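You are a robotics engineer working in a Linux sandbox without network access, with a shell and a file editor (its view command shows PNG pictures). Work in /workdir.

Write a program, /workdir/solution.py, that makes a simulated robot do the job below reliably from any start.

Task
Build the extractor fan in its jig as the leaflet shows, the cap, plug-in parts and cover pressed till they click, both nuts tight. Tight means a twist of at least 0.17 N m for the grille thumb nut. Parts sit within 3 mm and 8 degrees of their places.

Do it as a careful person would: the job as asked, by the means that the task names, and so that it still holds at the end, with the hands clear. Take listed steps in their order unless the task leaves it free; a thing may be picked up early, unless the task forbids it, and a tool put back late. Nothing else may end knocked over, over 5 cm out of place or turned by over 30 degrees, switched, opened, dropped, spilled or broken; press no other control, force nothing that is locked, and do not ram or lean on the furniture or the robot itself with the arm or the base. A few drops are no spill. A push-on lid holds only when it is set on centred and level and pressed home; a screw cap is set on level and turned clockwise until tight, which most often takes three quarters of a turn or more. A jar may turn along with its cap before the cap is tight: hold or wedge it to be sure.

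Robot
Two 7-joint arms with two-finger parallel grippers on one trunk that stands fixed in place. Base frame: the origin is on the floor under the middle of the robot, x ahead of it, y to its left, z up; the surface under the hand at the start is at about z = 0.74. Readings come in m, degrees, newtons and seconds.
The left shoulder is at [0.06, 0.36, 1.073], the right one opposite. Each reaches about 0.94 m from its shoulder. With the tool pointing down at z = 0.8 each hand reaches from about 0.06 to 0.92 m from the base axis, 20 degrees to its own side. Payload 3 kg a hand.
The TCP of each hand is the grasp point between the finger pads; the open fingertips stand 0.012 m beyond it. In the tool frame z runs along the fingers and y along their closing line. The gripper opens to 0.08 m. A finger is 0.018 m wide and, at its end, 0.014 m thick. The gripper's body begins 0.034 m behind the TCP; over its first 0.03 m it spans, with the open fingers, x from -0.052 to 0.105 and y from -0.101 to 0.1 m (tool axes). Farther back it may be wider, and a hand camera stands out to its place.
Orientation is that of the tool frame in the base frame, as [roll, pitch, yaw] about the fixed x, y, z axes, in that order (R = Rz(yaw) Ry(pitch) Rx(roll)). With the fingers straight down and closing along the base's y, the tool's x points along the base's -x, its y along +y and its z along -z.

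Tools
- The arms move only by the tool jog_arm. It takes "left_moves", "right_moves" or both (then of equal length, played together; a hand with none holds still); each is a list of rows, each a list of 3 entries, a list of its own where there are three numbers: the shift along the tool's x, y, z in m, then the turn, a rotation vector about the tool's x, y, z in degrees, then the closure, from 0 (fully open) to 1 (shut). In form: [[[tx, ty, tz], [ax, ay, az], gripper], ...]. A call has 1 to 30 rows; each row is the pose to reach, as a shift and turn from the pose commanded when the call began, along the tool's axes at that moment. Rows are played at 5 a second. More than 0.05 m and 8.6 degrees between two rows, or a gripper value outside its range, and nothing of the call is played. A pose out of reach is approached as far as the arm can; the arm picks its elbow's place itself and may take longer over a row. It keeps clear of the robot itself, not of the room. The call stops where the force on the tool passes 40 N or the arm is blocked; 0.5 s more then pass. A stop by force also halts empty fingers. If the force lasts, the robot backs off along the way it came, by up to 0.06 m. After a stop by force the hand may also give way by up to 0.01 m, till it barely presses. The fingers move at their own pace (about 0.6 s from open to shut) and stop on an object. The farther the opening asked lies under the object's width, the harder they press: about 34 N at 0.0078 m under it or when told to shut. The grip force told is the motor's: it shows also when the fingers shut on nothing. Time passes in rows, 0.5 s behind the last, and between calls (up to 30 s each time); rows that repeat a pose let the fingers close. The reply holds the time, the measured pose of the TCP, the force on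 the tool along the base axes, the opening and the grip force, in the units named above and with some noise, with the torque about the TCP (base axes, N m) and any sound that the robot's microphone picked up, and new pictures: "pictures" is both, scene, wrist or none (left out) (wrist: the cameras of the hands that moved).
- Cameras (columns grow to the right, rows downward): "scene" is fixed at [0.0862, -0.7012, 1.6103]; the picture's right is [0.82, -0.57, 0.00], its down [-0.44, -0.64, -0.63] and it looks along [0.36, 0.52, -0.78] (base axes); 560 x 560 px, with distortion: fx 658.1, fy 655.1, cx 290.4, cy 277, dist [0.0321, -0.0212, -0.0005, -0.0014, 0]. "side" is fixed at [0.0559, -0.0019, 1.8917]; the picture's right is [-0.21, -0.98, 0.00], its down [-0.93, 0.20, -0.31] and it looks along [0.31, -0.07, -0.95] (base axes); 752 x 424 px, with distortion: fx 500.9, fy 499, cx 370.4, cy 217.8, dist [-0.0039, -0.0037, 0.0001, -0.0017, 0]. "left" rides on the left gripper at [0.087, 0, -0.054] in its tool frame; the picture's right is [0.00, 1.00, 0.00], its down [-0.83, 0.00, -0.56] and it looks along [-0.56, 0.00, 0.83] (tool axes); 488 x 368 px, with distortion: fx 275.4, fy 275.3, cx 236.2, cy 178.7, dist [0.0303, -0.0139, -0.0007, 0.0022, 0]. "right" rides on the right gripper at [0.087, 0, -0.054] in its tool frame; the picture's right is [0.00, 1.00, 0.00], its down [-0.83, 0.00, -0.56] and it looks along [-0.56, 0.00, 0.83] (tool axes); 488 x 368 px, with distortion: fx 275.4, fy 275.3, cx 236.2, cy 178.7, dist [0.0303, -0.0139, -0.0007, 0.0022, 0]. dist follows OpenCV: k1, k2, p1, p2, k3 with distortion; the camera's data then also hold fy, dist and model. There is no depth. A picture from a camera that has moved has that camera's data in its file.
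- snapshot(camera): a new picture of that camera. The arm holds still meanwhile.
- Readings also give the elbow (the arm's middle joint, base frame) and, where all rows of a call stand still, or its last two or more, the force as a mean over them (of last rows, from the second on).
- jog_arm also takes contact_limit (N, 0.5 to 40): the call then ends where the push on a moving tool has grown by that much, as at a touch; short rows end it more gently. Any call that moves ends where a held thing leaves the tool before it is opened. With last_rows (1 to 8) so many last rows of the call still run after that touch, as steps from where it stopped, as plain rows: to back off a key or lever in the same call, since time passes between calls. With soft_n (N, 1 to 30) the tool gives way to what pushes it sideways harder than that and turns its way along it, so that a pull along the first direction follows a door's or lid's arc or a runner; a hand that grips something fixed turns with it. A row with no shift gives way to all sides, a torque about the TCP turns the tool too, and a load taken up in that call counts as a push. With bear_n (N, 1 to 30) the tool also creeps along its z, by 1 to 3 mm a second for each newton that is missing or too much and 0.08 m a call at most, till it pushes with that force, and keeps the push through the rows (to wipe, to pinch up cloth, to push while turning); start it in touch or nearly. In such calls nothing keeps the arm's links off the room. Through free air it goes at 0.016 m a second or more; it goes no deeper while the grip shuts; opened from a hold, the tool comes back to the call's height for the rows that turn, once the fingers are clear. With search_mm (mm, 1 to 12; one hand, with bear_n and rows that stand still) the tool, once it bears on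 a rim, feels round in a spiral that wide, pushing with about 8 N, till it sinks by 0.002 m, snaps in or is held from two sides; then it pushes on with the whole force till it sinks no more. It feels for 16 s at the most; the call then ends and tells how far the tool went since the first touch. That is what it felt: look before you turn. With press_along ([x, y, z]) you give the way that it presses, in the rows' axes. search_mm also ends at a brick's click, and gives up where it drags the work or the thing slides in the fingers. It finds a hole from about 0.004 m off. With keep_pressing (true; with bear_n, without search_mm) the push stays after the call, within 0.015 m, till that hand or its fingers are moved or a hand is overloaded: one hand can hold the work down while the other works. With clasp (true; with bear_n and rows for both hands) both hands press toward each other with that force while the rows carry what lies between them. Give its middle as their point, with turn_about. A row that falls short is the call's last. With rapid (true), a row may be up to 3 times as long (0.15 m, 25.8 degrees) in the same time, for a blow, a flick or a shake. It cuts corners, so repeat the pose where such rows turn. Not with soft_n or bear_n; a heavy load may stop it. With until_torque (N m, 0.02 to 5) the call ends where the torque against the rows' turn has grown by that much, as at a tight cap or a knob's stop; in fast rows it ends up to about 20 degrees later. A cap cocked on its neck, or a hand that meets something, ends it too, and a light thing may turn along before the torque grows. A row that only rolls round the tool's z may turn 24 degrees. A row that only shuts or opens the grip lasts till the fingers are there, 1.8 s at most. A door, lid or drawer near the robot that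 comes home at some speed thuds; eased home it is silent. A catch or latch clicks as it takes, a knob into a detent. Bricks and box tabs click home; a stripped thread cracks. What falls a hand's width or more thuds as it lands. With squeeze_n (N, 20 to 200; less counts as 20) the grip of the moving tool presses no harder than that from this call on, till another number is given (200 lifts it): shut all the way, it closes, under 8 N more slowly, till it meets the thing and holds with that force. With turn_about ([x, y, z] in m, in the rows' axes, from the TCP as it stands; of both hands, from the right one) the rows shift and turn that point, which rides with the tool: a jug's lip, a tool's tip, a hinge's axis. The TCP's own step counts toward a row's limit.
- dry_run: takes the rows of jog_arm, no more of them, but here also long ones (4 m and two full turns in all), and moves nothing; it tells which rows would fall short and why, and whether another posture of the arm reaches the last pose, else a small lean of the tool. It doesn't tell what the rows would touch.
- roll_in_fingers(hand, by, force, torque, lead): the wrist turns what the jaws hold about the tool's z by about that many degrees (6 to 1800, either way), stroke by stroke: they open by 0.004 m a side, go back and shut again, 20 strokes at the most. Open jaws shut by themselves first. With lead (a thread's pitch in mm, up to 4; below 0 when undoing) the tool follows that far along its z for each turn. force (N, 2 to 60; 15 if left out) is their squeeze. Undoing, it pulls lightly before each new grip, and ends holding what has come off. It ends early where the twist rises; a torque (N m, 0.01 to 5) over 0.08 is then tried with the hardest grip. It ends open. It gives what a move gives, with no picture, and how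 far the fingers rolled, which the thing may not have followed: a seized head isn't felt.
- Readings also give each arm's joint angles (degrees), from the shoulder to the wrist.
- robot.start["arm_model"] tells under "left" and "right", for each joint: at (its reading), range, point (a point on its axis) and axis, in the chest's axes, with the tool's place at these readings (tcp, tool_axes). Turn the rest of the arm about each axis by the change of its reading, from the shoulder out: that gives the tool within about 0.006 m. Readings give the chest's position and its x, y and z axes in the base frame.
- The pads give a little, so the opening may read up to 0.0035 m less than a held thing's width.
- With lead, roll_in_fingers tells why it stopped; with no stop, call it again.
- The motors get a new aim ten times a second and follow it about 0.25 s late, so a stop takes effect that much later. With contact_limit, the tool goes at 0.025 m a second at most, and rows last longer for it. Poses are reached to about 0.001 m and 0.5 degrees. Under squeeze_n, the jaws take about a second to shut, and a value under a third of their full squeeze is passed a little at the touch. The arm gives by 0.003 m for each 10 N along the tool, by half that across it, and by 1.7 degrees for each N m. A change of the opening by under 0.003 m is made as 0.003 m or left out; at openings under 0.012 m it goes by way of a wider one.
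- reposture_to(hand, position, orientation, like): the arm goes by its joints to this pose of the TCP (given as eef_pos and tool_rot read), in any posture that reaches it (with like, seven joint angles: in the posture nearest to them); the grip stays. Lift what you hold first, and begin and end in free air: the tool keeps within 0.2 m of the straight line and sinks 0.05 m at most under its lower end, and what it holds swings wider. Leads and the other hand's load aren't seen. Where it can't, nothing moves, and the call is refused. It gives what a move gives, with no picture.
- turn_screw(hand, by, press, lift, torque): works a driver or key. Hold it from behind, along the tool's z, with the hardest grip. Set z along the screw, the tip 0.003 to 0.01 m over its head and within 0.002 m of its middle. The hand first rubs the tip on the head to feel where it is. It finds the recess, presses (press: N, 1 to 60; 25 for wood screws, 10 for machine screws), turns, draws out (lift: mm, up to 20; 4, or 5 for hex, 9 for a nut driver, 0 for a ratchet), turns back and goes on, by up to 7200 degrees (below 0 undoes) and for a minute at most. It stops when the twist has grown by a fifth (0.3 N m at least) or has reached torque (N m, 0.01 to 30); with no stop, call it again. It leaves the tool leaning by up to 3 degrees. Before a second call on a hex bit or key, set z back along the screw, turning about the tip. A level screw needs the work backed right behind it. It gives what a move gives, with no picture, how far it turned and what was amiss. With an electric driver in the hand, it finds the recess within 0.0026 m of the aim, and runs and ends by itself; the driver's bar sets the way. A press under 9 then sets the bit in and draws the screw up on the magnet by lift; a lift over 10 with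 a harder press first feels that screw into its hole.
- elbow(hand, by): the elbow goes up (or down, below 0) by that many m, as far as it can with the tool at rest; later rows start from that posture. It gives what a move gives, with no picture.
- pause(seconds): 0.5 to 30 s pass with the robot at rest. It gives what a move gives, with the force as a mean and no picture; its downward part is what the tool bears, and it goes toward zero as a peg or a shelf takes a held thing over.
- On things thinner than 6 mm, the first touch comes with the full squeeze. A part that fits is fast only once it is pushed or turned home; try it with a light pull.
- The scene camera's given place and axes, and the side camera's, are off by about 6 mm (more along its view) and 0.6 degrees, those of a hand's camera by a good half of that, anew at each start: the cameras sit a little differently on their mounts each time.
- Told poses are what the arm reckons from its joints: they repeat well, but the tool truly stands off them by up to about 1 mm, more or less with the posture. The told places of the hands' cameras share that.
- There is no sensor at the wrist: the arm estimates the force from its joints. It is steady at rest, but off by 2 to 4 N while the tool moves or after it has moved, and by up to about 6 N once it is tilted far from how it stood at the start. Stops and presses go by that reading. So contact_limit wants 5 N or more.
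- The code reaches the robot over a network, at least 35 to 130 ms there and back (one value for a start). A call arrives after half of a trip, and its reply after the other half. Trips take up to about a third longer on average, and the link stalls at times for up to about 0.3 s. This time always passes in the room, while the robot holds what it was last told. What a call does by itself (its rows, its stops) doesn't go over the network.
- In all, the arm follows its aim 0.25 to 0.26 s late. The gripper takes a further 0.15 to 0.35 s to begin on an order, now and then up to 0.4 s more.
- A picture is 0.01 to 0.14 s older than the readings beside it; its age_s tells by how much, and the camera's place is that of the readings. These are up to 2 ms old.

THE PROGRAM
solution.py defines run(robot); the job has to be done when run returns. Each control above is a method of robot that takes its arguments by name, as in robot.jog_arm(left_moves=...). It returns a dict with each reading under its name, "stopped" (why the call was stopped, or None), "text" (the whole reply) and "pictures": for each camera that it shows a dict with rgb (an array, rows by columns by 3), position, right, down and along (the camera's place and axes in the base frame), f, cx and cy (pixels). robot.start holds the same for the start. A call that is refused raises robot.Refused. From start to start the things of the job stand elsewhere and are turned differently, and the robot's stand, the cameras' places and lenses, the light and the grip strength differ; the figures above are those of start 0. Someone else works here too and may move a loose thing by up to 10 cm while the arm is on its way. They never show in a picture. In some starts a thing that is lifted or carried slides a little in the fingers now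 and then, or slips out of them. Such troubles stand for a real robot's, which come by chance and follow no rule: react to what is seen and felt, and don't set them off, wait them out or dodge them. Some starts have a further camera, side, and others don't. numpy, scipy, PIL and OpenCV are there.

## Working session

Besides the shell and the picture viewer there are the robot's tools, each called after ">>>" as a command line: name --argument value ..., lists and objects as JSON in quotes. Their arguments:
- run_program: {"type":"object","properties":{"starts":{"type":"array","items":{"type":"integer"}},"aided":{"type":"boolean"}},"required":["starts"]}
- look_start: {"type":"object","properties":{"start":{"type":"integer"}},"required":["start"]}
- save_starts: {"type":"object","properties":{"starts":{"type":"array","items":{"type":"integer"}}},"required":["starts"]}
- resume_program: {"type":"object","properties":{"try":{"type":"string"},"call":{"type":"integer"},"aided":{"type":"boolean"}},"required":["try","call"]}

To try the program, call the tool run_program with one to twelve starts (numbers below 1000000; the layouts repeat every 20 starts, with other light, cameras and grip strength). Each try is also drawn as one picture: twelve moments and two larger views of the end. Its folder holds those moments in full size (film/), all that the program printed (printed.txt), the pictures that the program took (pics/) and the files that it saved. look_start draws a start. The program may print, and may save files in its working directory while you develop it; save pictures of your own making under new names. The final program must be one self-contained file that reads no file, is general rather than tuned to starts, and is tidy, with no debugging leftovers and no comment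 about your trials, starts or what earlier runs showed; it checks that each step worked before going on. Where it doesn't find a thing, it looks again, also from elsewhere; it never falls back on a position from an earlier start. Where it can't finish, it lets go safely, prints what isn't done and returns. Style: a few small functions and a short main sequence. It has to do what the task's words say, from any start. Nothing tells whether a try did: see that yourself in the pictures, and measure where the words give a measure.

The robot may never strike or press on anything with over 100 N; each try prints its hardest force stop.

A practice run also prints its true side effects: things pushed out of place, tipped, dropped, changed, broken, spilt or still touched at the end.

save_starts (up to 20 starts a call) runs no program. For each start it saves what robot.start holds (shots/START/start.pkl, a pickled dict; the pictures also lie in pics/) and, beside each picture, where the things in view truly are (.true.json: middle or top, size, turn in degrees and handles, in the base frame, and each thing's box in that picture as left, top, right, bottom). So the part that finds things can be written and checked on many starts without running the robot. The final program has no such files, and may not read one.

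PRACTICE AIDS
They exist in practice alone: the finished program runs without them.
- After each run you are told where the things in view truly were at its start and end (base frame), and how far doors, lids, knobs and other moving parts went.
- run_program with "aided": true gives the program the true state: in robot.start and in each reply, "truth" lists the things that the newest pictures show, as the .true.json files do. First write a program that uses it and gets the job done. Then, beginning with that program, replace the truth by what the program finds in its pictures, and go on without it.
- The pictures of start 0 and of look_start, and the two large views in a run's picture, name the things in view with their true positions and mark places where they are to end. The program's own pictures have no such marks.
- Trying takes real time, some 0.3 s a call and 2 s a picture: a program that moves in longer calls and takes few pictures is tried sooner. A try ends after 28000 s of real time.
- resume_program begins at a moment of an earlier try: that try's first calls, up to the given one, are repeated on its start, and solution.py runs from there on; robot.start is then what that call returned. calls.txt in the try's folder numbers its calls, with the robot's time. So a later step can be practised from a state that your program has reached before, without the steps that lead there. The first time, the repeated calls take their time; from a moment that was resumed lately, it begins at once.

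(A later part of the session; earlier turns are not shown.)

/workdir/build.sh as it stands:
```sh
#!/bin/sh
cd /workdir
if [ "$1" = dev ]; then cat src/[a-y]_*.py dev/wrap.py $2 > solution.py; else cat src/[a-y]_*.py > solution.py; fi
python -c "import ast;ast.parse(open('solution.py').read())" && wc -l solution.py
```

```bash
cd /workdir && for s in 1 2 3 4; do echo == $s; grep -vE "^ *[0-9.]+    \.|look_round|CAL" runs/036_start$s/log.txt | sed -E "s/(STOCK [0-9]+ clutter \[.*\]) \[.*(\('wiring cover[^)]*\)).*/\1 \2/" | cut -c1-130 | head -40; done
```

```text
== 1
 107.3 STOCK 13 clutter [[0.7, -0.01]] ('wiring cover', 0.746, -0.011, 1)
 107.3 PLAN fetch 8 None None 
 107.3 PLAN way_aside 32 None None 
 107.3 PLAN way_aside 960 None None 
 128.6 PLAN sliding_plan 216 left [746.09 -11.4  784.  ] twist -97 pitch -0 ease 0.21 bonus 0.00 then ease 0.46 twist -104
 136.9 SIGHT v025 wiring cover like 0.33 n 16 hits [0.28 0.34] up 1 moved [-7.06 -1.11] err [0.  0.5 0. ] yaw -160.0 tilt 0
 149.0 PLAN fetch 8 None None 
 149.0 PLAN way_aside 32 None None 
 149.0 PLAN way_aside 960 left [765.37  86.24 769.89] twist -12 pitch -30 ease 1.00 bonus -0.13 
 153.8 SIGHT v026 wiring cover like 0.64 n 16 hits [0.73 0.73] up 1 moved [0.75 0.09] err [1.7 1.9 0. ] yaw -160.0 tilt 0
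 162.2 GRIP v027 wiring cover [-0.38 -0.15  0.26] hit 0.39 err [-0.9  1.4  0.2] yaw -167.0 tilt 0
 162.2 PLAN set_down 530 left [670.81 374.32 769.57] twist -16 pitch -30 ease 1.00 bonus 0.00 
 172.0 PLAN fetch 8 left [672.49 372.74 767.  ] twist -9 pitch 0 ease 1.00 bonus -0.00 then ease 1.00 twist 87
 174.6 SIGHT v028 wiring cover like 0.57 n 16 hits [0.53 0.51] up 1 moved [ 1.09 -0.15] err [0.6 1.6 0. ] yaw -150.0 tilt 0
 182.6 GRIP v029 wiring cover [-0.19  1.2   0.49] hit 0.43 err [1.  1.1 0. ] yaw -150.0 tilt 0
 182.6 FETCHED err [1.  1.1 0. ] yaw -150.0 tilt 0
 182.6 PLAN set_down 610 left [670.66 371.93 766.93] twist -16 pitch -0 ease 1.00 bonus 0.00 
 191.1 PLAN _tip 4 left [647.31 417.55 764.  ] twist -21 pitch -30 ease 1.00 bonus 0.00 
 194.8 SIGHT v030 wiring cover like 0.67 n 4 hits [0.62 0.61] up 1 moved [-1.1  -0.47] err [0.7 1.  0. ] yaw -150.0 tilt 0
 200.7 GRIP v031 wiring cover [-0.02 -0.   -0.21] hit 0.4 err [0.3 0.8 0. ] yaw -150.0 tilt 0
 200.7 PLAN set_down 547 left [651.36 401.53 852.39] twist 101 pitch 58 ease 1.00 bonus 3.28 
 215.9 PLAN _tip 2 left [641.06 400.   851.5 ] twist 11 pitch -30 ease 1.00 bonus 0.00 
 224.0 SIGHT v032 wiring cover like 0.73 n 4 hits [0.79 0.87] up 0 moved [2.   1.77] err [ 1.   0.8 -0.2] yaw -30.0 tilt 90
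 229.4 GRIP v033 wiring cover [-1.96  0.67  0.04] hit 0.68 err [ 2.  -0.1  0.7] yaw -30.0 tilt 91
 229.4 PLAN set_down 274 left [648.43 376.32 774.07] twist -17 pitch 58 ease 1.00 bonus 3.27 
 247.4 INJECTED edge
 303.6 STOCK 13 clutter [] ('wiring cover', 0.624, 0.424, 1)
 303.6 PLAN fetch 8 left [623.98 424.02 767.  ] twist -21 pitch -0 ease 1.00 bonus -0.02 then ease 1.00 twist -93
 321.4 SIGHT v046 wiring cover like 0.58 n 16 hits [0.35 0.16] up -0 moved [-1.2  -2.19] err [ 0.8  0.8 -0.2] yaw 30.0 tilt 90
 321.4 PLAN fetch 4 left [596.65 466.49 771.6 ] twist -26 pitch -30 ease 1.00 bonus 0.00 
 327.4 SIGHT v047 wiring cover like 0.65 n 4 hits [0.64 0.63] up -0 moved [-0.44 -0.32] err [ 0.3  0.5 -0.2] yaw 30.0 tilt 90
 333.2 GRIP v048 wiring cover [-1.22  0.36  2.39] hit 0.55 err [-1.2 -1.   0.4] yaw -150.0 tilt 90
 333.2 PLAN set_down 553 left [629.58 436.85 853.58] twist -23 pitch 58 ease 1.00 bonus 3.29 
 344.4 PLAN fetch 2 left [631.48 447.57 851.5 ] twist -115 pitch -30 ease 1.00 bonus 0.00 
 352.4 SIGHT v049 wiring cover like 0.61 n 16 hits [0.83 0.86] up -0 moved [ 2.61 -0.71] err [ 0.1 -0.  -0.2] yaw 120.0 tilt 90
 359.5 GRIP v050 wiring cover [-0.87 -0.28 -0.24] hit 0.65 err [0.1 0.1 0.2] yaw 120.0 tilt 90
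 359.5 PLAN set_down 239 left [672.36 345.1  768.56] twist -44 pitch 58 ease 1.00 bonus -0.01 
 372.0 PLAN fetch 8 left [672.61 395.55 767.  ] twist -48 pitch -0 ease 1.00 bonus -0.02 then ease 1.00 twist -93
 376.7 SIGHT v051 wiring cover like 0.50 n 16 hits [0.62 0.61] up 1 moved [0.17 1.67] err [0.8 1.2 0. ] yaw -179.0 tilt 0
 383.9 GRIP v052 wiring cover [ 0.16  0.83 -0.11] hit 0.61 err [0.6 1.4 0. ] yaw -179.0 tilt 0
== 2
 105.2 STOCK 13 clutter [] ('wiring cover', 0.614, -0.158, 1)
 105.2 PLAN fetch 8 right [ 614.42 -158.23  767.  ] twist 15 pitch -0 ease 1.00 bonus -0.00 then ease 1.00 twist -83
 125.2 SIGHT v025 wiring cover like 0.85 n 4 hits [0.96 0.95] up 1 moved [-0.27  0.47] err [-0.9  0.2  0. ] yaw -10.0 tilt 0
 131.1 GRIP v026 wiring cover [-0.46  0.16  0.35] hit 0.78 err [-0.1 -0.3 -0. ] yaw -10.0 tilt 0
 131.1 FETCHED err [-0.1 -0.3 -0. ] yaw -10.0 tilt 0
 131.1 PLAN set_down 627 right [ 624.16 -180.52  766.93] twist 27 pitch -0 ease 1.00 bonus 0.00 
 139.8 PLAN _tip 4 right [ 624.4  -231.93  764.  ] twist 32 pitch -30 ease 1.00 bonus 0.00 
 142.0 SIGHT v027 wiring cover like 0.79 n 4 hits [0.9  0.92] up 1 moved [-1.14 -1.11] err [-0.4 -1.3  0. ] yaw 0.0 tilt 0
 147.3 GRIP v028 wiring cover [-1.18 -0.19 -0.12] hit 0.62 err [-0.3 -0.3  0.6] yaw 0.0 tilt 0
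 147.3 PLAN set_down 540 right [ 594.16 -204.1   853.85] twist 119 pitch 58 ease 1.00 bonus 3.27 
 170.8 PLAN _tip 2 left [ 600.15 -196.21  851.5 ] twist 1 pitch -30 ease 1.00 bonus 0.00 
 178.7 SIGHT v029 wiring cover like 0.76 n 4 hits [0.87 0.87] up 0 moved [-0.82 -1.09] err [ 0.3 -1.3 -0.2] yaw 90.0 tilt 90
 184.1 GRIP v030 wiring cover [ 0.65 -0.21  0.16] hit 0.83 err [ 0.2 -0.7 -0.6] yaw 90.0 tilt 90
 184.1 PLAN set_down 174 left [625.97 399.33 771.32] twist -19 pitch 58 ease 1.00 bonus 3.25 
 203.9 INJECTED edge
 256.6 STOCK 13 clutter [] ('wiring cover', 0.601, 0.444, 1)
 256.6 PLAN fetch 8 left [601.34 443.72 767.  ] twist -23 pitch -0 ease 1.00 bonus -0.02 then ease 1.00 twist -94
 274.0 SIGHT v043 wiring cover like 0.76 n 4 hits [0.38 0.37] up 0 moved [-0.43 -2.96] err [ 1.9 -2.2 -0.2] yaw 30.0 tilt 90
 274.0 PLAN fetch 4 left [574.74 485.4  771.6 ] twist -28 pitch -30 ease 1.00 bonus 0.00 
 278.1 SIGHT v044 wiring cover like 0.80 n 4 hits [0.67 0.65] up 0 moved [-0.2   0.53] err [ 1.7 -1.7 -0.2] yaw 30.0 tilt 90
 283.2 GRIP v045 wiring cover [-2.65 -0.14 -0.13] hit 0.52 err [ 1.7 -3.   1. ] yaw -132.0 tilt 90
 283.2 PLAN set_down 561 left [580.24 484.76 854.05] twist -28 pitch 58 ease 1.00 bonus 3.29 
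 294.5 PLAN fetch 2 left [583.11 496.12 851.5 ] twist -119 pitch -30 ease 1.00 bonus 0.00 
 302.6 SIGHT v046 wiring cover like 0.54 n 16 hits [0.72 0.75] up -0 moved [ 0.93 -1.71] err [ 0.1 -0.6 -0.2] yaw -60.0 tilt 90
 302.6 PLAN fetch 2 left [570.41 486.04 851.5 ] twist 64 pitch -30 ease 1.00 bonus 0.00 
 312.9 SIGHT v047 wiring cover like 0.75 n 4 hits [0.7  0.72] up -0 moved [0.37 0.28] err [ 0.5 -0.3 -0.2] yaw -60.0 tilt 90
 318.4 GRIP v048 wiring cover [-0.23 -0.73 -0.04] hit 0.95 err [ 0.8 -0.5 -0.1] yaw -60.0 tilt 90
 318.4 PLAN set_down 237 left [577.05 512.87 768.5 ] twist 89 pitch 58 ease 1.00 bonus -0.01 
 330.0 PLAN fetch 8 left [552.6  468.74 767.  ] twist 93 pitch -0 ease 1.00 bonus -0.00 then ease 1.00 twist 86
 333.7 SIGHT v049 wiring cover like 0.87 n 4 hits [0.79 0.92] up 1 moved [ 0.22 -1.3 ] err [ 0.8 -0.6  0. ] yaw -30.0 tilt 0
 339.1 GRIP v050 wiring cover [ 0.62 -0.62 -0.41] hit 0.53 err [ 0.1 -1.4  0. ] yaw -29.0 tilt 0
 339.1 FETCHED err [ 0.1 -1.4  0. ] yaw -29.0 tilt 0
 339.1 PLAN set_down 633 left [551.59 468.52 766.78] twist 93 pitch -0 ease 1.00 bonus 0.00 
 347.3 PLAN _tip 4 left [578.  512.9 764. ] twist -91 pitch -30 ease 1.00 bonus 0.00 
 355.2 SIGHT v051 wiring cover like 0.57 n 16 hits [0.6  0.59] up 1 moved [-0.44 -0.17] err [-0.  -1.3  0. ] yaw -30.0 tilt 0
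 362.1 GRIP v052 wiring cover [-0.49 -0.1   0.1 ] hit 0.49 err [-0.1 -1.7  0.2] yaw -30.0 tilt 0
 362.1 PLAN set_down 567 left [556.96 495.06 852.64] twist 60 pitch 58 ease 1.00 bonus 3.27 
 382.6 INJECTED end
 437.3 STOCK 13 clutter [] ('wiring cover', 0.554, 0.492, 0)
 437.3 PLAN fetch 2 left [560.82 496.02 851.5 ] twist -120 pitch -30 ease 1.00 bonus 0.00 
== 3
 108.5 STOCK 13 clutter [[0.55, 0.11]] ('wiring cover', 0.485, -0.152, 1)
 132.0 PLAN fetch 8 left [ 484.91 -152.46  767.  ] twist 87 pitch -0 ease 1.00 bonus -0.00 then ease 1.00 twist 85
 140.7 SIGHT v025 wiring cover like 0.44 n 16 hits [0.02 0.22] up -1 moved [ 58.83 -34.28] err [-1.3  1.3  0. ] yaw -99.0 tilt 0
 140.7 PLAN fetch 4 None None 
 149.6 PLAN way_aside 32 right [ 543.74 -186.74  767.  ] twist 107 pitch -0 ease 1.00 bonus 0.00 
 156.5 SIGHT v026 wiring cover like 0.54 n 16 hits [0.44 0.44] up 1 moved [ 2.76 -1.85] err [ 1.5 -0.6 -0. ] yaw -99.0 tilt 0
 156.5 PLAN fetch 8 right [ 546.5 -188.6  767. ] twist -73 pitch -0 ease 1.00 bonus -0.00 then ease 1.00 twist -90
 166.3 SIGHT v027 wiring cover like 0.77 n 4 hits [0.72 0.73] up 1 moved [-0.16  0.54] err [ 1.3 -0.1 -0. ] yaw -99.0 tilt 0
 172.2 GRIP v028 wiring cover [-0.37  0.41  0.13] hit 0.47 err [ 1.7 -0.1 -0.1] yaw -99.0 tilt 0
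 172.2 FETCHED err [ 1.7 -0.1 -0.1] yaw -99.0 tilt 0
 172.2 PLAN set_down 613 right [ 551.06 -180.41  767.14] twist -65 pitch -0 ease 1.00 bonus 0.00 
 181.3 PLAN _tip 4 None None 
 181.3 PLAN way_aside 32 right [ 552.6  -179.82  767.  ] twist 115 pitch -0 ease 1.00 bonus 0.00 
 188.5 SIGHT v029 wiring cover like 0.63 n 16 hits [0.53 0.54] up 1 moved [-1.41 -0.36] err [ 2.2 -1.2  0. ] yaw -90.0 tilt 0
 196.5 GRIP v030 wiring cover [-0.24  0.01  0.22] hit 0.48 err [ 2.  -0.2  0. ] yaw -90.0 tilt 1
 196.5 PLAN set_down 612 right [ 551.82 -179.98  767.24] twist 115 pitch -0 ease 1.00 bonus 0.00 
 205.4 PLAN _tip 4 None None 
 205.4 CRASH Traceback (most recent call last):
  File "solution.py", line 1526, in run
    _tip(room, _tip(room, thing, 0), 90); free_hands(room); log('INJECTED edge'); survey(room)
               ~~~~^^^^^^^^^^^^^^^^
  File "solution.py", line 1511, in _tip
    plan = plan._replace(opening=0.055)
           ^^^^^^^^^^^^^
AttributeError: 'NoneType' object has no attribute '_replace'

== 4
 109.3 STOCK 13 clutter [] ('wiring cover', 0.64, -0.095, 1)
 109.3 PLAN fetch 8 right [640.31 -94.91 767.  ] twist -20 pitch -0 ease 1.00 bonus -0.00 then ease 1.00 twist -79
 129.7 SIGHT v025 wiring cover like 0.87 n 4 hits [0.87 0.88] up 1 moved [-1.29 -0.34] err [-1.  -0.2  0. ] yaw -40.0 tilt 0
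 135.1 GRIP v026 wiring cover [-0.15 -0.04  0.05] hit 0.61 err [-0.4 -0.4 -0. ] yaw -40.0 tilt 0
 135.1 FETCHED err [-0.4 -0.4 -0. ] yaw -40.0 tilt 0
 135.1 PLAN set_down 558 right [ 600.33 -323.76  767.14] twist -19 pitch -0 ease 1.00 bonus 0.00 
 144.9 PLAN _tip 4 right [ 555.36 -349.3   764.  ] twist -16 pitch -30 ease 1.00 bonus 0.00 
 148.0 SIGHT v027 wiring cover like 0.89 n 4 hits [0.89 0.89] up 1 moved [-1.1  -0.66] err [-1.8 -1.3  0. ] yaw -60.0 tilt 0
 153.3 GRIP v028 wiring cover [-1.05  0.01  0.53] hit 0.92 err [-0.8 -1.3  0.5] yaw -60.0 tilt 0
 153.3 PLAN set_down 564 right [ 580.83 -374.36  852.66] twist -73 pitch 58 ease 1.00 bonus 3.28 
 166.3 PLAN _tip 2 right [ 572.13 -379.05  851.5 ] twist 17 pitch -30 ease 1.00 bonus 0.00 
 174.6 SIGHT v029 wiring cover like 0.83 n 4 hits [0.96 0.85] up 0 moved [1.16 1.45] err [-0.7  2.3 -0.2] yaw -120.0 tilt 90
 179.9 GRIP v030 wiring cover [-0.74 -0.47 -0.95] hit 0.84 err [1.4 2.6 0.1] yaw -112.0 tilt 89
 179.9 PLAN set_down 344 right [ 600.69 -351.69  772.93] twist 14 pitch 58 ease 1.00 bonus 3.28 
 200.7 INJECTED edge
 255.0 STOCK 13 clutter [] ('wiring cover', 0.575, -0.398, 1)
 275.4 PLAN fetch 8 right [ 575.09 -397.66  767.  ] twist 19 pitch -0 ease 1.00 bonus -0.00 then ease 1.00 twist -79
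 279.0 SIGHT v043 wiring cover like 0.76 n 4 hits [0.44 0.43] up -0 moved [-0.38  2.32] err [-0.3  0.7 -0.2] yaw 150.0 tilt 90
 279.0 PLAN fetch 4 right [ 548.61 -440.03  771.6 ] twist 24 pitch -30 ease 1.00 bonus 0.00 
 283.2 SIGHT v044 wiring cover like 0.79 n 4 hits [0.85 0.85] up -0 moved [-0.95 -0.96] err [-1.2 -0.3 -0.2] yaw 150.0 tilt 90
 288.4 GRIP v045 wiring cover [-1.67  0.08  0.74] hit 0.62 err [0.2 0.5 0.6] yaw 38.0 tilt 90
 288.4 PLAN set_down 557 right [ 580.32 -387.67  854.31] twist 18 pitch 58 ease 1.00 bonus 3.29 
 299.6 PLAN fetch 2 right [ 583.49 -400.01  851.5 ] twist 109 pitch -30 ease 1.00 bonus 0.00 
 307.8 SIGHT v046 wiring cover like 0.54 n 16 hits [0.93 0.92] up 0 moved [-0.5   1.65] err [-0.9  0.7 -0.2] yaw 60.0 tilt 90
 314.6 GRIP v047 wiring cover [-1.2  -0.31  0.06] hit 0.84 err [-1.8  1.3  0.4] yaw 60.0 tilt 90
 314.6 PLAN set_down 293 right [ 575.71 -345.52  769.31] twist 43 pitch 58 ease 1.00 bonus 0.00 
 327.4 PLAN fetch 8 right [ 575.96 -395.63  767.  ] twist 49 pitch -0 ease 1.00 bonus -0.02 then ease 1.00 twist 101
 331.2 SIGHT v048 wiring cover like 0.56 n 16 hits [0.97 0.96] up 1 moved [-1.79 -1.24] err [-0.8 -0.9  0. ] yaw -1.0 tilt 0
 339.2 GRIP v049 wiring cover [-0.29  0.15  0.34] hit 0.72 err [-0.7 -0.6  0. ] yaw -1.0 tilt 0
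 339.2 FETCHED err [-0.7 -0.6  0. ] yaw -1.0 tilt 0
 339.2 PLAN set_down 604 right [ 576.16 -395.9   767.47] twist 49 pitch -0 ease 1.00 bonus 0.00 
 347.6 PLAN _tip 4 right [ 575.92 -447.43  764.  ] twist 54 pitch -30 ease 1.00 bonus 0.00 
 349.8 SIGHT v050 wiring cover like 0.78 n 4 hits [0.9  0.96] up 1 moved [-0.44 -0.64] err [-0.2 -1.3  0. ] yaw 0.0 tilt 0
 355.4 GRIP v051 wiring cover [-0.5   0.26  0.73] hit 0.92 err [ 0.5 -0.9  0.3] yaw 0.0 tilt 0
 355.4 PLAN set_down 555 right [ 573.1  -391.51  852.77] twist 79 pitch 58 ease 1.00 bonus 3.29 
 377.9 INJECTED end
 431.1 STOCK 13 clutter [] ('wiring cover', 0.575, -0.395, 0)
 452.4 PLAN fetch 2 right [ 570.61 -387.84  851.5 ] twist -102 pitch -30 ease 1.00 bonus 0.00 
 456.3 SIGHT v064 wiring cover like 0.50 n 16 hits [0.84 0.85] up 0 moved [ 0.13 -0.92] err [-0.3 -1.7 -0.3] yaw 30.0 tilt 90
 463.4 GRIP v065 wiring cover [ 0.   -0.74  0.17] hit 0.85 err [-0.5 -0.8 -0.3] yaw 30.0 tilt 90
```

```bash
cd /workdir && ./build.sh dev
```

```text
1503 solution.py
```

>>> run_program --starts '[171,172,173,174,175,176,177,178,179,180,181,182]' --aided true

```text
start 171: the program ran to its end; ended at 1174 s after 516 calls; force stops 1, the hardest at 40 N; side effects: none; picture: runs/037_start171/film.png
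truly, at the start (base frame, m): fan motor middle [0.499, 0.196, 0.775], turned -89.0 degrees; fan impeller middle [0.32, -0.01, 0.753], turned -121.0 degrees; capacitor middle [0.4, -0.4, 0.753], turned 100.0 degrees; grille spacer middle [0.591, -0.239, 0.755], turned -58.0 degrees; grille spacer middle [0.362, -0.328, 0.755], turned 68.0 degrees; fan grille middle [0.357, 0.256, 0.749], turned -96.0 degrees; shaft cap middle [0.489, 0.336, 0.747], turned 68.0 degrees; timer module middle [0.427, -0.209, 0.748], turned 40.0 degrees; damp sensor middle [0.47, -0.138, 0.748], turned -20.0 degrees; terminal block middle [0.594, -0.149, 0.747], turned 73.0 degrees; wiring cover middle [0.613, -0.385, 0.756], turned -99.0 degrees; grille thumb nut middle [0.37, -0.136, 0.747], turned 129.0 degrees; grille thumb nut middle [0.527, -0.19, 0.747], turned 59.0 degrees; fan housing middle [0.495, 0.0, 0.807], turned -90.0 degrees; extractor fan leaflet middle [0.787, -0.071, 0.873], turned -92.0 degrees
truly, at the end (base frame, m): fan motor middle [0.496, 0.025, 0.797], turned -163.0 degrees; fan impeller middle [0.496, 0.024, 0.81], turned -105.0 degrees; capacitor middle [0.51, -0.069, 0.826], turned 145.0 degrees; grille spacer middle [0.545, -0.024, 0.828], turned -43.0 degrees; grille spacer middle [0.447, 0.074, 0.828], turned 96.0 degrees; fan grille middle [0.496, 0.025, 0.852], turned -90.0 degrees; shaft cap middle [0.496, 0.025, 0.83], turned 38.0 degrees; timer module middle [0.451, -0.069, 0.825], turned 91.0 degrees; damp sensor middle [0.48, -0.069, 0.825], turned 0.0 degrees; terminal block middle [0.541, -0.069, 0.825], turned -90.0 degrees; wiring cover middle [0.496, -0.069, 0.829], turned -90.0 degrees; grille thumb nut middle [0.447, 0.074, 0.855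], turned 130.0 degrees; grille thumb nut middle [0.545, -0.024, 0.855], turned -128.0 degrees

start 172: the program ran to its end; ended at 1491 s after 648 calls; force stops 0; side effects: none; picture: runs/037_start172/film.png
truly, at the start (base frame, m): fan motor middle [0.457, 0.115, 0.775], turned 130.0 degrees; fan impeller middle [0.454, 0.272, 0.753], turned -109.0 degrees; capacitor middle [0.357, -0.262, 0.753], turned -64.0 degrees; grille spacer middle [0.478, -0.303, 0.755], turned -93.0 degrees; grille spacer middle [0.633, -0.45, 0.755], turned 99.0 degrees; fan grille middle [0.619, 0.243, 0.749], turned 172.0 degrees; shaft cap middle [0.671, -0.018, 0.747], turned -52.0 degrees; timer module middle [0.397, -0.019, 0.748], turned 92.0 degrees; damp sensor middle [0.415, -0.234, 0.748], turned -139.0 degrees; terminal block middle [0.479, -0.239, 0.747], turned 53.0 degrees; wiring cover middle [0.724, -0.268, 0.756], turned -88.0 degrees; grille thumb nut middle [0.552, -0.218, 0.747], turned 116.0 degrees; grille thumb nut middle [0.436, -0.385, 0.747], turned 30.0 degrees; fan housing middle [0.545, -0.05, 0.807], turned -90.0 degrees
truly, at the end (base frame, m): fan motor middle [0.545, -0.025, 0.797], turned 161.0 degrees; fan impeller middle [0.545, -0.025, 0.81], turned -134.0 degrees; capacitor middle [0.56, -0.119, 0.826], turned -51.0 degrees; grille spacer middle [0.594, -0.074, 0.828], turned -79.0 degrees; grille spacer middle [0.496, 0.024, 0.828], turned 123.0 degrees; fan grille middle [0.545, -0.025, 0.852], turned 90.0 degrees; shaft cap middle [0.545, -0.025, 0.83], turned -66.0 degrees; timer module middle [0.501, -0.119, 0.825], turned -89.0 degrees; damp sensor middle [0.53, -0.119, 0.825], turned 180.0 degrees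; terminal block middle [0.591, -0.119, 0.825], turned 90.0 degrees; wiring cover middle [0.546, -0.119, 0.829], turned -90.0 degrees; grille thumb nut middle [0.594, -0.074, 0.855], turned 102.0 degrees; grille thumb nut middle [0.496, 0.024, 0.855], turned 65.0 degrees
Trying again: the timer module slipped out of the fingers.

start 173: the program ran to its end; ended at 1226 s after 551 calls; force stops 0; side effects: none; picture: runs/037_start173/film.png
truly, at the start (base frame, m): fan motor middle [0.548, 0.112, 0.775], turned 54.0 degrees; fan impeller middle [0.421, 0.385, 0.753], turned -145.0 degrees; capacitor middle [0.309, -0.387, 0.753], turned -130.0 degrees; grille spacer middle [0.403, -0.31, 0.755], turned -169.0 degrees; grille spacer middle [0.311, -0.073, 0.755], turned -144.0 degrees; fan grille middle [0.584, 0.301, 0.749], turned -161.0 degrees; shaft cap middle [0.516, 0.193, 0.747], turned -154.0 degrees; timer module middle [0.609, -0.299, 0.748], turned -5.0 degrees; damp sensor middle [0.602, -0.216, 0.748], turned 53.0 degrees; terminal block middle [0.424, -0.221, 0.747], turned -118.0 degrees; wiring cover middle [0.416, -0.39, 0.756], turned -63.0 degrees; grille thumb nut middle [0.557, -0.316, 0.747], turned -4.0 degrees; grille thumb nut middle [0.613, -0.153, 0.747], turned 76.0 degrees; fan housing middle [0.495, -0.05, 0.807], turned -90.0 degrees; extractor fan leaflet middle [0.768, -0.118, 0.873], turned -92.0 degrees
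truly, at the end (base frame, m): fan motor middle [0.496, -0.025, 0.797], turned -11.0 degrees; fan impeller middle [0.495, -0.025, 0.81], turned 166.0 degrees; capacitor middle [0.509, -0.119, 0.826], turned -100.0 degrees; grille spacer middle [0.447, 0.024, 0.828], turned -153.0 degrees; grille spacer middle [0.545, -0.074, 0.828], turned 156.0 degrees; fan grille middle [0.495, -0.025, 0.852], turned 90.0 degrees; shaft cap middle [0.496, -0.025, 0.83], turned -173.0 degrees; timer module middle [0.45, -0.118, 0.825], turned 88.0 degrees; damp sensor middle [0.479, -0.119, 0.825], turned 2.0 degrees; terminal block middle [0.54, -0.119, 0.825], turned -90.0 degrees; wiring cover middle [0.495, -0.119, 0.829], turned -90.0 degrees; grille thumb nut middle [0.544, -0.074, 0.855], turned 16.0 degrees; grille thumb nut middle [0.446, 0.025, 0.855], turned 76.0 degrees

start 174: the program ran to its end; ended at 1794 s after 898 calls; force stops 0; side effects: none; picture: runs/037_start174/film.png
truly, at the start (base frame, m): fan motor middle [0.372, 0.18, 0.775], turned 127.0 degrees; fan impeller middle [0.398, 0.35, 0.753], turned 102.0 degrees; capacitor middle [0.612, -0.147, 0.753], turned -6.0 degrees; grille spacer middle [0.75, -0.123, 0.755], turned -168.0 degrees; grille spacer middle [0.589, -0.256, 0.755], turned 162.0 degrees; fan grille middle [0.529, 0.279, 0.749], turned 2.0 degrees; shaft cap middle [0.4, 0.104, 0.747], turned 36.0 degrees; timer module middle [0.685, 0.014, 0.748], turned -68.0 degrees; damp sensor middle [0.743, 0.036, 0.748], turned -84.0 degrees; terminal block middle [0.537, -0.265, 0.747], turned -163.0 degrees; wiring cover middle [0.397, -0.316, 0.756], turned -36.0 degrees; grille thumb nut middle [0.53, -0.092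, 0.747], turned 106.0 degrees; grille thumb nut middle [0.605, -0.105, 0.747], turned -120.0 degrees; fan housing middle [0.545, 0.05, 0.807], turned -90.0 degrees; extractor fan leaflet middle [0.88, -0.017, 0.873], turned -87.0 degrees
truly, at the end (base frame, m): fan motor middle [0.546, 0.075, 0.797], turned 113.0 degrees; fan impeller middle [0.546, 0.075, 0.81], turned 74.0 degrees; capacitor middle [0.56, -0.019, 0.826], turned 54.0 degrees; grille spacer middle [0.595, 0.026, 0.828], turned -90.0 degrees; grille spacer middle [0.497, 0.123, 0.828], turned -168.0 degrees; fan grille middle [0.546, 0.074, 0.852], turned -90.0 degrees; shaft cap middle [0.546, 0.075, 0.83], turned 22.0 degrees; timer module middle [0.501, -0.02, 0.825], turned 90.0 degrees; damp sensor middle [0.53, -0.019, 0.825], turned 91.0 degrees; terminal block middle [0.591, -0.019, 0.825], turned -89.0 degrees; wiring cover middle [0.546, -0.019, 0.829], turned 90.0 degrees; grille thumb nut middle [0.543, -0.196, 0.753], turned 80.0 degrees; grille thumb nut middle [0.595, 0.026, 0.855], turned -114.0 degrees
Trying again: the damp sensor slipped out of the fingers.
Trying again: the wiring cover slipped out of the fingers.
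Trying again: the thumb nut slipped out of the fingers.
Trying again: the thumb nut was not found.
Trying again: the thumb nut was not found.
Trying again: the thumb nut was not found.
Trying again: the thumb nut was not found.
Trying again: the thumb nut was not found.
Trying again: the thumb nut was not found.
Trying again: the thumb nut was not found.
Trying again: the thumb nut was not found.
Trying again: the thumb nut was not found.
Stopped: the thumb nut was not found. Not fitted: thumb nut.

start 175: the program ran to its end; ended at 890 s after 510 calls; force stops 0; side effects: none; picture: runs/037_start175/film.png
truly, at the start (base frame, m): fan motor middle [0.396, -0.104, 0.775], turned 33.0 degrees; fan impeller middle [0.441, 0.283, 0.753], turned -157.0 degrees; capacitor middle [0.407, -0.018, 0.753], turned 22.0 degrees; grille spacer middle [0.365, -0.248, 0.755], turned 8.0 degrees; grille spacer middle [0.411, -0.314, 0.755], turned 23.0 degrees; fan grille middle [0.647, 0.199, 0.749], turned 175.0 degrees; shaft cap middle [0.365, 0.147, 0.747], turned -138.0 degrees; timer module middle [0.626, -0.444, 0.748], turned -175.0 degrees; damp sensor middle [0.673, -0.317, 0.748], turned -133.0 degrees; terminal block middle [0.501, -0.231, 0.747], turned -149.0 degrees; wiring cover middle [0.589, -0.269, 0.756], turned 19.0 degrees; grille thumb nut middle [0.683, -0.185, 0.747], turned 148.0 degrees; grille thumb nut middle [0.434, -0.264, 0.747], turned -152.0 degrees; fan housing middle [0.545, -0.05, 0.807], turned -90.0 degrees; extractor fan leaflet middle [0.852, -0.129, 0.873], turned -86.0 degrees
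truly, at the end (base frame, m): fan motor middle [0.545, -0.025, 0.797], turned 47.0 degrees; fan impeller middle [0.545, -0.025, 0.81], turned 178.0 degrees; capacitor middle [0.559, -0.119, 0.826], turned 9.0 degrees; grille spacer middle [0.595, -0.074, 0.828], turned 39.0 degrees; grille spacer middle [0.497, 0.025, 0.828], turned 52.0 degrees; fan grille middle [0.647, 0.199, 0.749], turned 175.0 degrees; shaft cap middle [0.545, -0.025, 0.83], turned -170.0 degrees; damp sensor middle [0.529, -0.119, 0.825], turned 178.0 degrees; terminal block middle [0.59, -0.119, 0.825], turned -90.0 degrees; wiring cover middle [0.545, -0.119, 0.829], turned 90.0 degrees; grille thumb nut middle [0.683, -0.185, 0.747], turned 148.0 degrees; grille thumb nut middle [0.434, -0.264, 0.747], turned -152.0 degrees
Trying again: the fingers missed the terminal block.
Stopped: the spacer stands 3 mm too high. Not fitted: grille, thumb nut, thumb nut.

start 176: the program ran to its end; ended at 1245 s after 544 calls; force stops 0; side effects: none; picture: runs/037_start176/film.png
truly, at the start (base frame, m): fan motor middle [0.496, 0.163, 0.775], turned 9.0 degrees; fan impeller middle [0.594, 0.343, 0.753], turned -6.0 degrees; capacitor middle [0.567, -0.28, 0.753], turned 170.0 degrees; grille spacer middle [0.432, -0.306, 0.755], turned 74.0 degrees; grille spacer middle [0.401, -0.103, 0.755], turned 35.0 degrees; fan grille middle [0.746, 0.379, 0.749], turned 112.0 degrees; shaft cap middle [0.43, 0.088, 0.747], turned 176.0 degrees; timer module middle [0.582, -0.364, 0.748], turned -78.0 degrees; damp sensor middle [0.443, -0.191, 0.748], turned -121.0 degrees; terminal block middle [0.464, -0.103, 0.747], turned 31.0 degrees; wiring cover middle [0.811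, -0.353, 0.756], turned 150.0 degrees; grille thumb nut middle [0.707, -0.084, 0.747], turned 137.0 degrees; grille thumb nut middle [0.627, -0.231, 0.747], turned 157.0 degrees; fan housing middle [0.595, 0.0, 0.807], turned -90.0 degrees
truly, at the end (base frame, m): fan motor middle [0.596, 0.026, 0.797], turned 25.0 degrees; fan impeller middle [0.596, 0.026, 0.81], turned -45.0 degrees; capacitor middle [0.61, -0.068, 0.826], turned -174.0 degrees; grille spacer middle [0.547, 0.075, 0.828], turned 104.0 degrees; grille spacer middle [0.644, -0.024, 0.828], turned 35.0 degrees; fan grille middle [0.596, 0.025, 0.852], turned 90.0 degrees; shaft cap middle [0.596, 0.026, 0.83], turned 168.0 degrees; timer module middle [0.551, -0.068, 0.825], turned -92.0 degrees; damp sensor middle [0.58, -0.068, 0.825], turned -179.0 degrees; terminal block middle [0.641, -0.068, 0.825], turned 89.0 degrees; wiring cover middle [0.596, -0.068, 0.829], turned 90.0 degrees; grille thumb nut middle [0.547, 0.075, 0.855], turned 140.0 degrees; grille thumb nut middle [0.645, -0.023, 0.855], turned 162.0 degrees

start 177: the program ran to its end; ended at 1136 s after 504 calls; force stops 0; side effects: none; picture: runs/037_start177/film.png
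truly, at the start (base frame, m): fan motor middle [0.663, 0.098, 0.775], turned -39.0 degrees; fan impeller middle [0.434, 0.27, 0.753], turned 167.0 degrees; capacitor middle [0.58, -0.255, 0.753], turned 147.0 degrees; grille spacer middle [0.422, -0.251, 0.755], turned 47.0 degrees; grille spacer middle [0.66, -0.264, 0.755], turned -168.0 degrees; fan grille middle [0.622, 0.274, 0.749], turned 89.0 degrees; shaft cap middle [0.498, 0.127, 0.747], turned 7.0 degrees; timer module middle [0.567, -0.334, 0.748], turned 136.0 degrees; damp sensor middle [0.402, -0.438, 0.748], turned 72.0 degrees; terminal block middle [0.528, -0.447, 0.747], turned -44.0 degrees; wiring cover middle [0.62, -0.435, 0.756], turned -44.0 degrees; grille thumb nut middle [0.356, -0.072, 0.747], turned -14.0 degrees; grille thumb nut middle [0.443, -0.334, 0.747], turned -146.0 degrees; fan housing middle [0.545, -0.05, 0.807], turned -90.0 degrees; extractor fan leaflet middle [0.845, 0.027, 0.873], turned -93.0 degrees
truly, at the end (base frame, m): fan motor middle [0.545, -0.025, 0.797], turned -57.0 degrees; fan impeller middle [0.545, -0.024, 0.81], turned 134.0 degrees; capacitor middle [0.558, -0.12, 0.826], turned -168.0 degrees; grille spacer middle [0.497, 0.025, 0.828], turned 44.0 degrees; grille spacer middle [0.594, -0.075, 0.828], turned -154.0 degrees; fan grille middle [0.545, -0.025, 0.852], turned 89.0 degrees; shaft cap middle [0.545, -0.025, 0.83], turned 51.0 degrees; timer module middle [0.499, -0.119, 0.825], turned -91.0 degrees; damp sensor middle [0.528, -0.119, 0.825], turned 89.0 degrees; terminal block middle [0.589, -0.12, 0.825], turned 89.0 degrees; wiring cover middle [0.544, -0.119, 0.829], turned -91.0 degrees; grille thumb nut middle [0.594, -0.075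, 0.855], turned 20.0 degrees; grille thumb nut middle [0.497, 0.024, 0.855], turned -126.0 degrees

start 178: the program ran to its end; ended at 1285 s after 548 calls; force stops 0; side effects: none; picture: runs/037_start178/film.png
truly, at the start (base frame, m): fan motor middle [0.426, 0.259, 0.775], turned 114.0 degrees; fan impeller middle [0.374, 0.393, 0.753], turned 59.0 degrees; capacitor middle [0.301, -0.242, 0.753], turned -85.0 degrees; grille spacer middle [0.581, -0.098, 0.755], turned 141.0 degrees; grille spacer middle [0.395, -0.417, 0.755], turned 108.0 degrees; fan grille middle [0.57, 0.425, 0.749], turned 84.0 degrees; shaft cap middle [0.631, 0.226, 0.747], turned 111.0 degrees; timer module middle [0.353, 0.089, 0.748], turned -72.0 degrees; damp sensor middle [0.534, -0.25, 0.748], turned 151.0 degrees; terminal block middle [0.662, -0.112, 0.747], turned -127.0 degrees; wiring cover middle [0.429, -0.336, 0.756], turned -96.0 degrees; grille thumb nut middle [0.629, -0.051, 0.747], turned -71.0 degrees; grille thumb nut middle [0.353, -0.139, 0.747], turned -84.0 degrees; extractor fan leaflet middle [0.806, 0.168, 0.873], turned -101.0 degrees; fan housing middle [0.495, 0.05, 0.807], turned -90.0 degrees
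truly, at the end (base frame, m): fan motor middle [0.496, 0.075, 0.797], turned 53.0 degrees; fan impeller middle [0.496, 0.075, 0.81], turned 11.0 degrees; capacitor middle [0.508, -0.019, 0.826], turned -56.0 degrees; grille spacer middle [0.544, 0.026, 0.828], turned 137.0 degrees; grille spacer middle [0.448, 0.124, 0.828], turned 168.0 degrees; fan grille middle [0.496, 0.075, 0.852], turned 89.0 degrees; shaft cap middle [0.496, 0.075, 0.83], turned 96.0 degrees; timer module middle [0.449, -0.019, 0.825], turned -91.0 degrees; damp sensor middle [0.478, -0.019, 0.825], turned 179.0 degrees; terminal block middle [0.539, -0.02, 0.825], turned -91.0 degrees; wiring cover middle [0.494, -0.019, 0.829], turned -91.0 degrees; grille thumb nut middle [0.544, 0.025, 0.855], turned -143.0 degrees; grille thumb nut middle [0.447, 0.124, 0.855], turned -83.0 degrees
Trying again: the motor is not where it was.

start 179: the program ran to its end; ended at 1152 s after 499 calls; force stops 0; side effects: none; picture: runs/037_start179/film.png
truly, at the start (base frame, m): fan motor middle [0.685, 0.222, 0.775], turned 50.0 degrees; fan impeller middle [0.598, 0.356, 0.753], turned -128.0 degrees; capacitor middle [0.527, -0.193, 0.753], turned 174.0 degrees; grille spacer middle [0.808, -0.079, 0.755], turned -149.0 degrees; grille spacer middle [0.511, -0.12, 0.755], turned 142.0 degrees; fan grille middle [0.808, 0.381, 0.749], turned -9.0 degrees; shaft cap middle [0.458, 0.0, 0.747], turned -55.0 degrees; timer module middle [0.577, -0.33, 0.748], turned -140.0 degrees; damp sensor middle [0.468, -0.363, 0.748], turned -103.0 degrees; terminal block middle [0.582, -0.136, 0.747], turned -166.0 degrees; wiring cover middle [0.707, -0.174, 0.756], turned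 27.0 degrees; grille thumb nut middle [0.504, -0.284, 0.747], turned 80.0 degrees; grille thumb nut middle [0.596, -0.391, 0.747], turned -63.0 degrees; fan housing middle [0.645, 0.05, 0.807], turned -90.0 degrees
truly, at the end (base frame, m): fan motor middle [0.646, 0.076, 0.797], turned -11.0 degrees; fan impeller middle [0.646, 0.075, 0.81], turned -158.0 degrees; capacitor middle [0.66, -0.019, 0.826], turned -172.0 degrees; grille spacer middle [0.695, 0.027, 0.828], turned -136.0 degrees; grille spacer middle [0.597, 0.124, 0.828], turned 158.0 degrees; fan grille middle [0.646, 0.076, 0.852], turned -90.0 degrees; shaft cap middle [0.646, 0.076, 0.83], turned -40.0 degrees; timer module middle [0.601, -0.019, 0.825], turned -89.0 degrees; damp sensor middle [0.63, -0.019, 0.825], turned 0.0 degrees; terminal block middle [0.691, -0.019, 0.825], turned 90.0 degrees; wiring cover middle [0.646, -0.019, 0.829], turned 90.0 degrees; grille thumb nut middle [0.695, 0.026, 0.855], turned 82.0 degrees; grille thumb nut middle [0.596, 0.124, 0.855], turned -39.0 degrees

start 180: the program ran to its end; ended at 1216 s after 536 calls; force stops 0; side effects: none; picture: runs/037_start180/film.png
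truly, at the start (base frame, m): fan motor middle [0.355, 0.134, 0.775], turned 116.0 degrees; fan impeller middle [0.375, 0.336, 0.753], turned -141.0 degrees; capacitor middle [0.632, -0.143, 0.753], turned -119.0 degrees; grille spacer middle [0.303, -0.117, 0.755], turned -3.0 degrees; grille spacer middle [0.57, -0.196, 0.755], turned 55.0 degrees; fan grille middle [0.556, 0.337, 0.749], turned -54.0 degrees; shaft cap middle [0.341, 0.199, 0.747], turned 57.0 degrees; timer module middle [0.652, -0.037, 0.748], turned 90.0 degrees; damp sensor middle [0.37, -0.09, 0.748], turned -136.0 degrees; terminal block middle [0.437, -0.427, 0.747], turned 168.0 degrees; wiring cover middle [0.609, -0.407, 0.756], turned 69.0 degrees; grille thumb nut middle [0.482, -0.241, 0.747], turned -77.0 degrees; grille thumb nut middle [0.339, -0.185, 0.747], turned 18.0 degrees; fan housing middle [0.495, -0.05, 0.807], turned -90.0 degrees
truly, at the end (base frame, m): fan motor middle [0.495, -0.024, 0.797], turned 101.0 degrees; fan impeller middle [0.495, -0.024, 0.81], turned 180.0 degrees; capacitor middle [0.509, -0.119, 0.826], turned -75.0 degrees; grille spacer middle [0.447, 0.024, 0.828], turned 27.0 degrees; grille spacer middle [0.544, -0.074, 0.828], turned 74.0 degrees; fan grille middle [0.495, -0.025, 0.852], turned -90.0 degrees; shaft cap middle [0.495, -0.024, 0.83], turned 26.0 degrees; timer module middle [0.45, -0.119, 0.825], turned 90.0 degrees; damp sensor middle [0.479, -0.119, 0.825], turned 179.0 degrees; terminal block middle [0.54, -0.119, 0.825], turned -90.0 degrees; wiring cover middle [0.495, -0.119, 0.829], turned 90.0 degrees; grille thumb nut middle [0.544, -0.074, 0.855], turned -72.0 degrees; grille thumb nut middle [0.447, 0.024, 0.855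], turned -83.0 degrees

start 181: the program ran to its end; ended at 1196 s after 508 calls; force stops 0; side effects: none; picture: runs/037_start181/film.png
truly, at the start (base frame, m): fan motor middle [0.448, 0.178, 0.775], turned 66.0 degrees; fan impeller middle [0.514, 0.332, 0.753], turned -25.0 degrees; capacitor middle [0.52, -0.308, 0.753], turned 145.0 degrees; grille spacer middle [0.399, -0.236, 0.755], turned -48.0 degrees; grille spacer middle [0.551, -0.237, 0.755], turned -151.0 degrees; fan grille middle [0.772, 0.249, 0.749], turned 28.0 degrees; shaft cap middle [0.581, 0.216, 0.747], turned -22.0 degrees; timer module middle [0.403, 0.055, 0.748], turned -4.0 degrees; damp sensor middle [0.723, -0.296, 0.748], turned 66.0 degrees; terminal block middle [0.595, -0.258, 0.747], turned 62.0 degrees; wiring cover middle [0.739, -0.013, 0.756], turned -160.0 degrees; grille thumb nut middle [0.433, -0.096, 0.747], turned -106.0 degrees; grille thumb nut middle [0.611, -0.204, 0.747], turned -39.0 degrees; fan housing middle [0.595, -0.05, 0.807], turned -90.0 degrees
truly, at the end (base frame, m): fan motor middle [0.596, -0.025, 0.797], turned 56.0 degrees; fan impeller middle [0.597, -0.026, 0.81], turned -43.0 degrees; capacitor middle [0.609, -0.12, 0.826], turned 160.0 degrees; grille spacer middle [0.546, 0.024, 0.828], turned -17.0 degrees; grille spacer middle [0.644, -0.075, 0.828], turned -136.0 degrees; fan grille middle [0.595, -0.025, 0.852], turned 89.0 degrees; shaft cap middle [0.596, -0.025, 0.83], turned -45.0 degrees; timer module middle [0.549, -0.119, 0.825], turned -90.0 degrees; damp sensor middle [0.578, -0.119, 0.825], turned 91.0 degrees; terminal block middle [0.639, -0.12, 0.825], turned 90.0 degrees; wiring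 cover middle [0.594, -0.119, 0.829], turned -91.0 degrees; grille thumb nut middle [0.547, 0.024, 0.855], turned -61.0 degrees; grille thumb nut middle [0.644, -0.075, 0.855], turned -38.0 degrees

start 182: the program ran to its end; ended at 1215 s after 529 calls; force stops 0; side effects: none; picture: runs/037_start182/film.png
truly, at the start (base frame, m): fan motor middle [0.339, 0.156, 0.775], turned -42.0 degrees; fan impeller middle [0.355, 0.336, 0.753], turned -21.0 degrees; capacitor middle [0.452, -0.122, 0.753], turned 130.0 degrees; grille spacer middle [0.378, -0.091, 0.755], turned -44.0 degrees; grille spacer middle [0.447, -0.33, 0.755], turned -22.0 degrees; fan grille middle [0.501, 0.283, 0.749], turned -175.0 degrees; shaft cap middle [0.682, -0.057, 0.747], turned -164.0 degrees; timer module middle [0.299, -0.262, 0.748], turned 79.0 degrees; damp sensor middle [0.409, -0.166, 0.748], turned 107.0 degrees; terminal block middle [0.353, 0.056, 0.747], turned -30.0 degrees; wiring cover middle [0.615, -0.158, 0.756], turned -10.0 degrees; grille thumb nut middle [0.527, -0.113, 0.747], turned -5.0 degrees; grille thumb nut middle [0.327, -0.176, 0.747], turned 168.0 degrees; fan housing middle [0.495, 0.05, 0.807], turned -90.0 degrees; extractor fan leaflet middle [0.829, 0.083, 0.873], turned -90.0 degrees
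truly, at the end (base frame, m): fan motor middle [0.495, 0.075, 0.797], turned -56.0 degrees; fan impeller middle [0.496, 0.075, 0.81], turned -45.0 degrees; capacitor middle [0.508, -0.02, 0.826], turned 39.0 degrees; grille spacer middle [0.544, 0.026, 0.828], turned -30.0 degrees; grille spacer middle [0.447, 0.124, 0.828], turned 23.0 degrees; fan grille middle [0.496, 0.074, 0.852], turned 89.0 degrees; shaft cap middle [0.495, 0.075, 0.83], turned -179.0 degrees; timer module middle [0.449, -0.019, 0.825], turned 89.0 degrees; damp sensor middle [0.478, -0.019, 0.825], turned 89.0 degrees; terminal block middle [0.539, -0.02, 0.825], turned -90.0 degrees; wiring cover middle [0.494, -0.019, 0.829], turned -91.0 degrees; grille thumb nut middle [0.544, 0.025, 0.855], turned -3.0 degrees; grille thumb nut middle [0.447, 0.124, 0.855], turned -170.0 degrees
```

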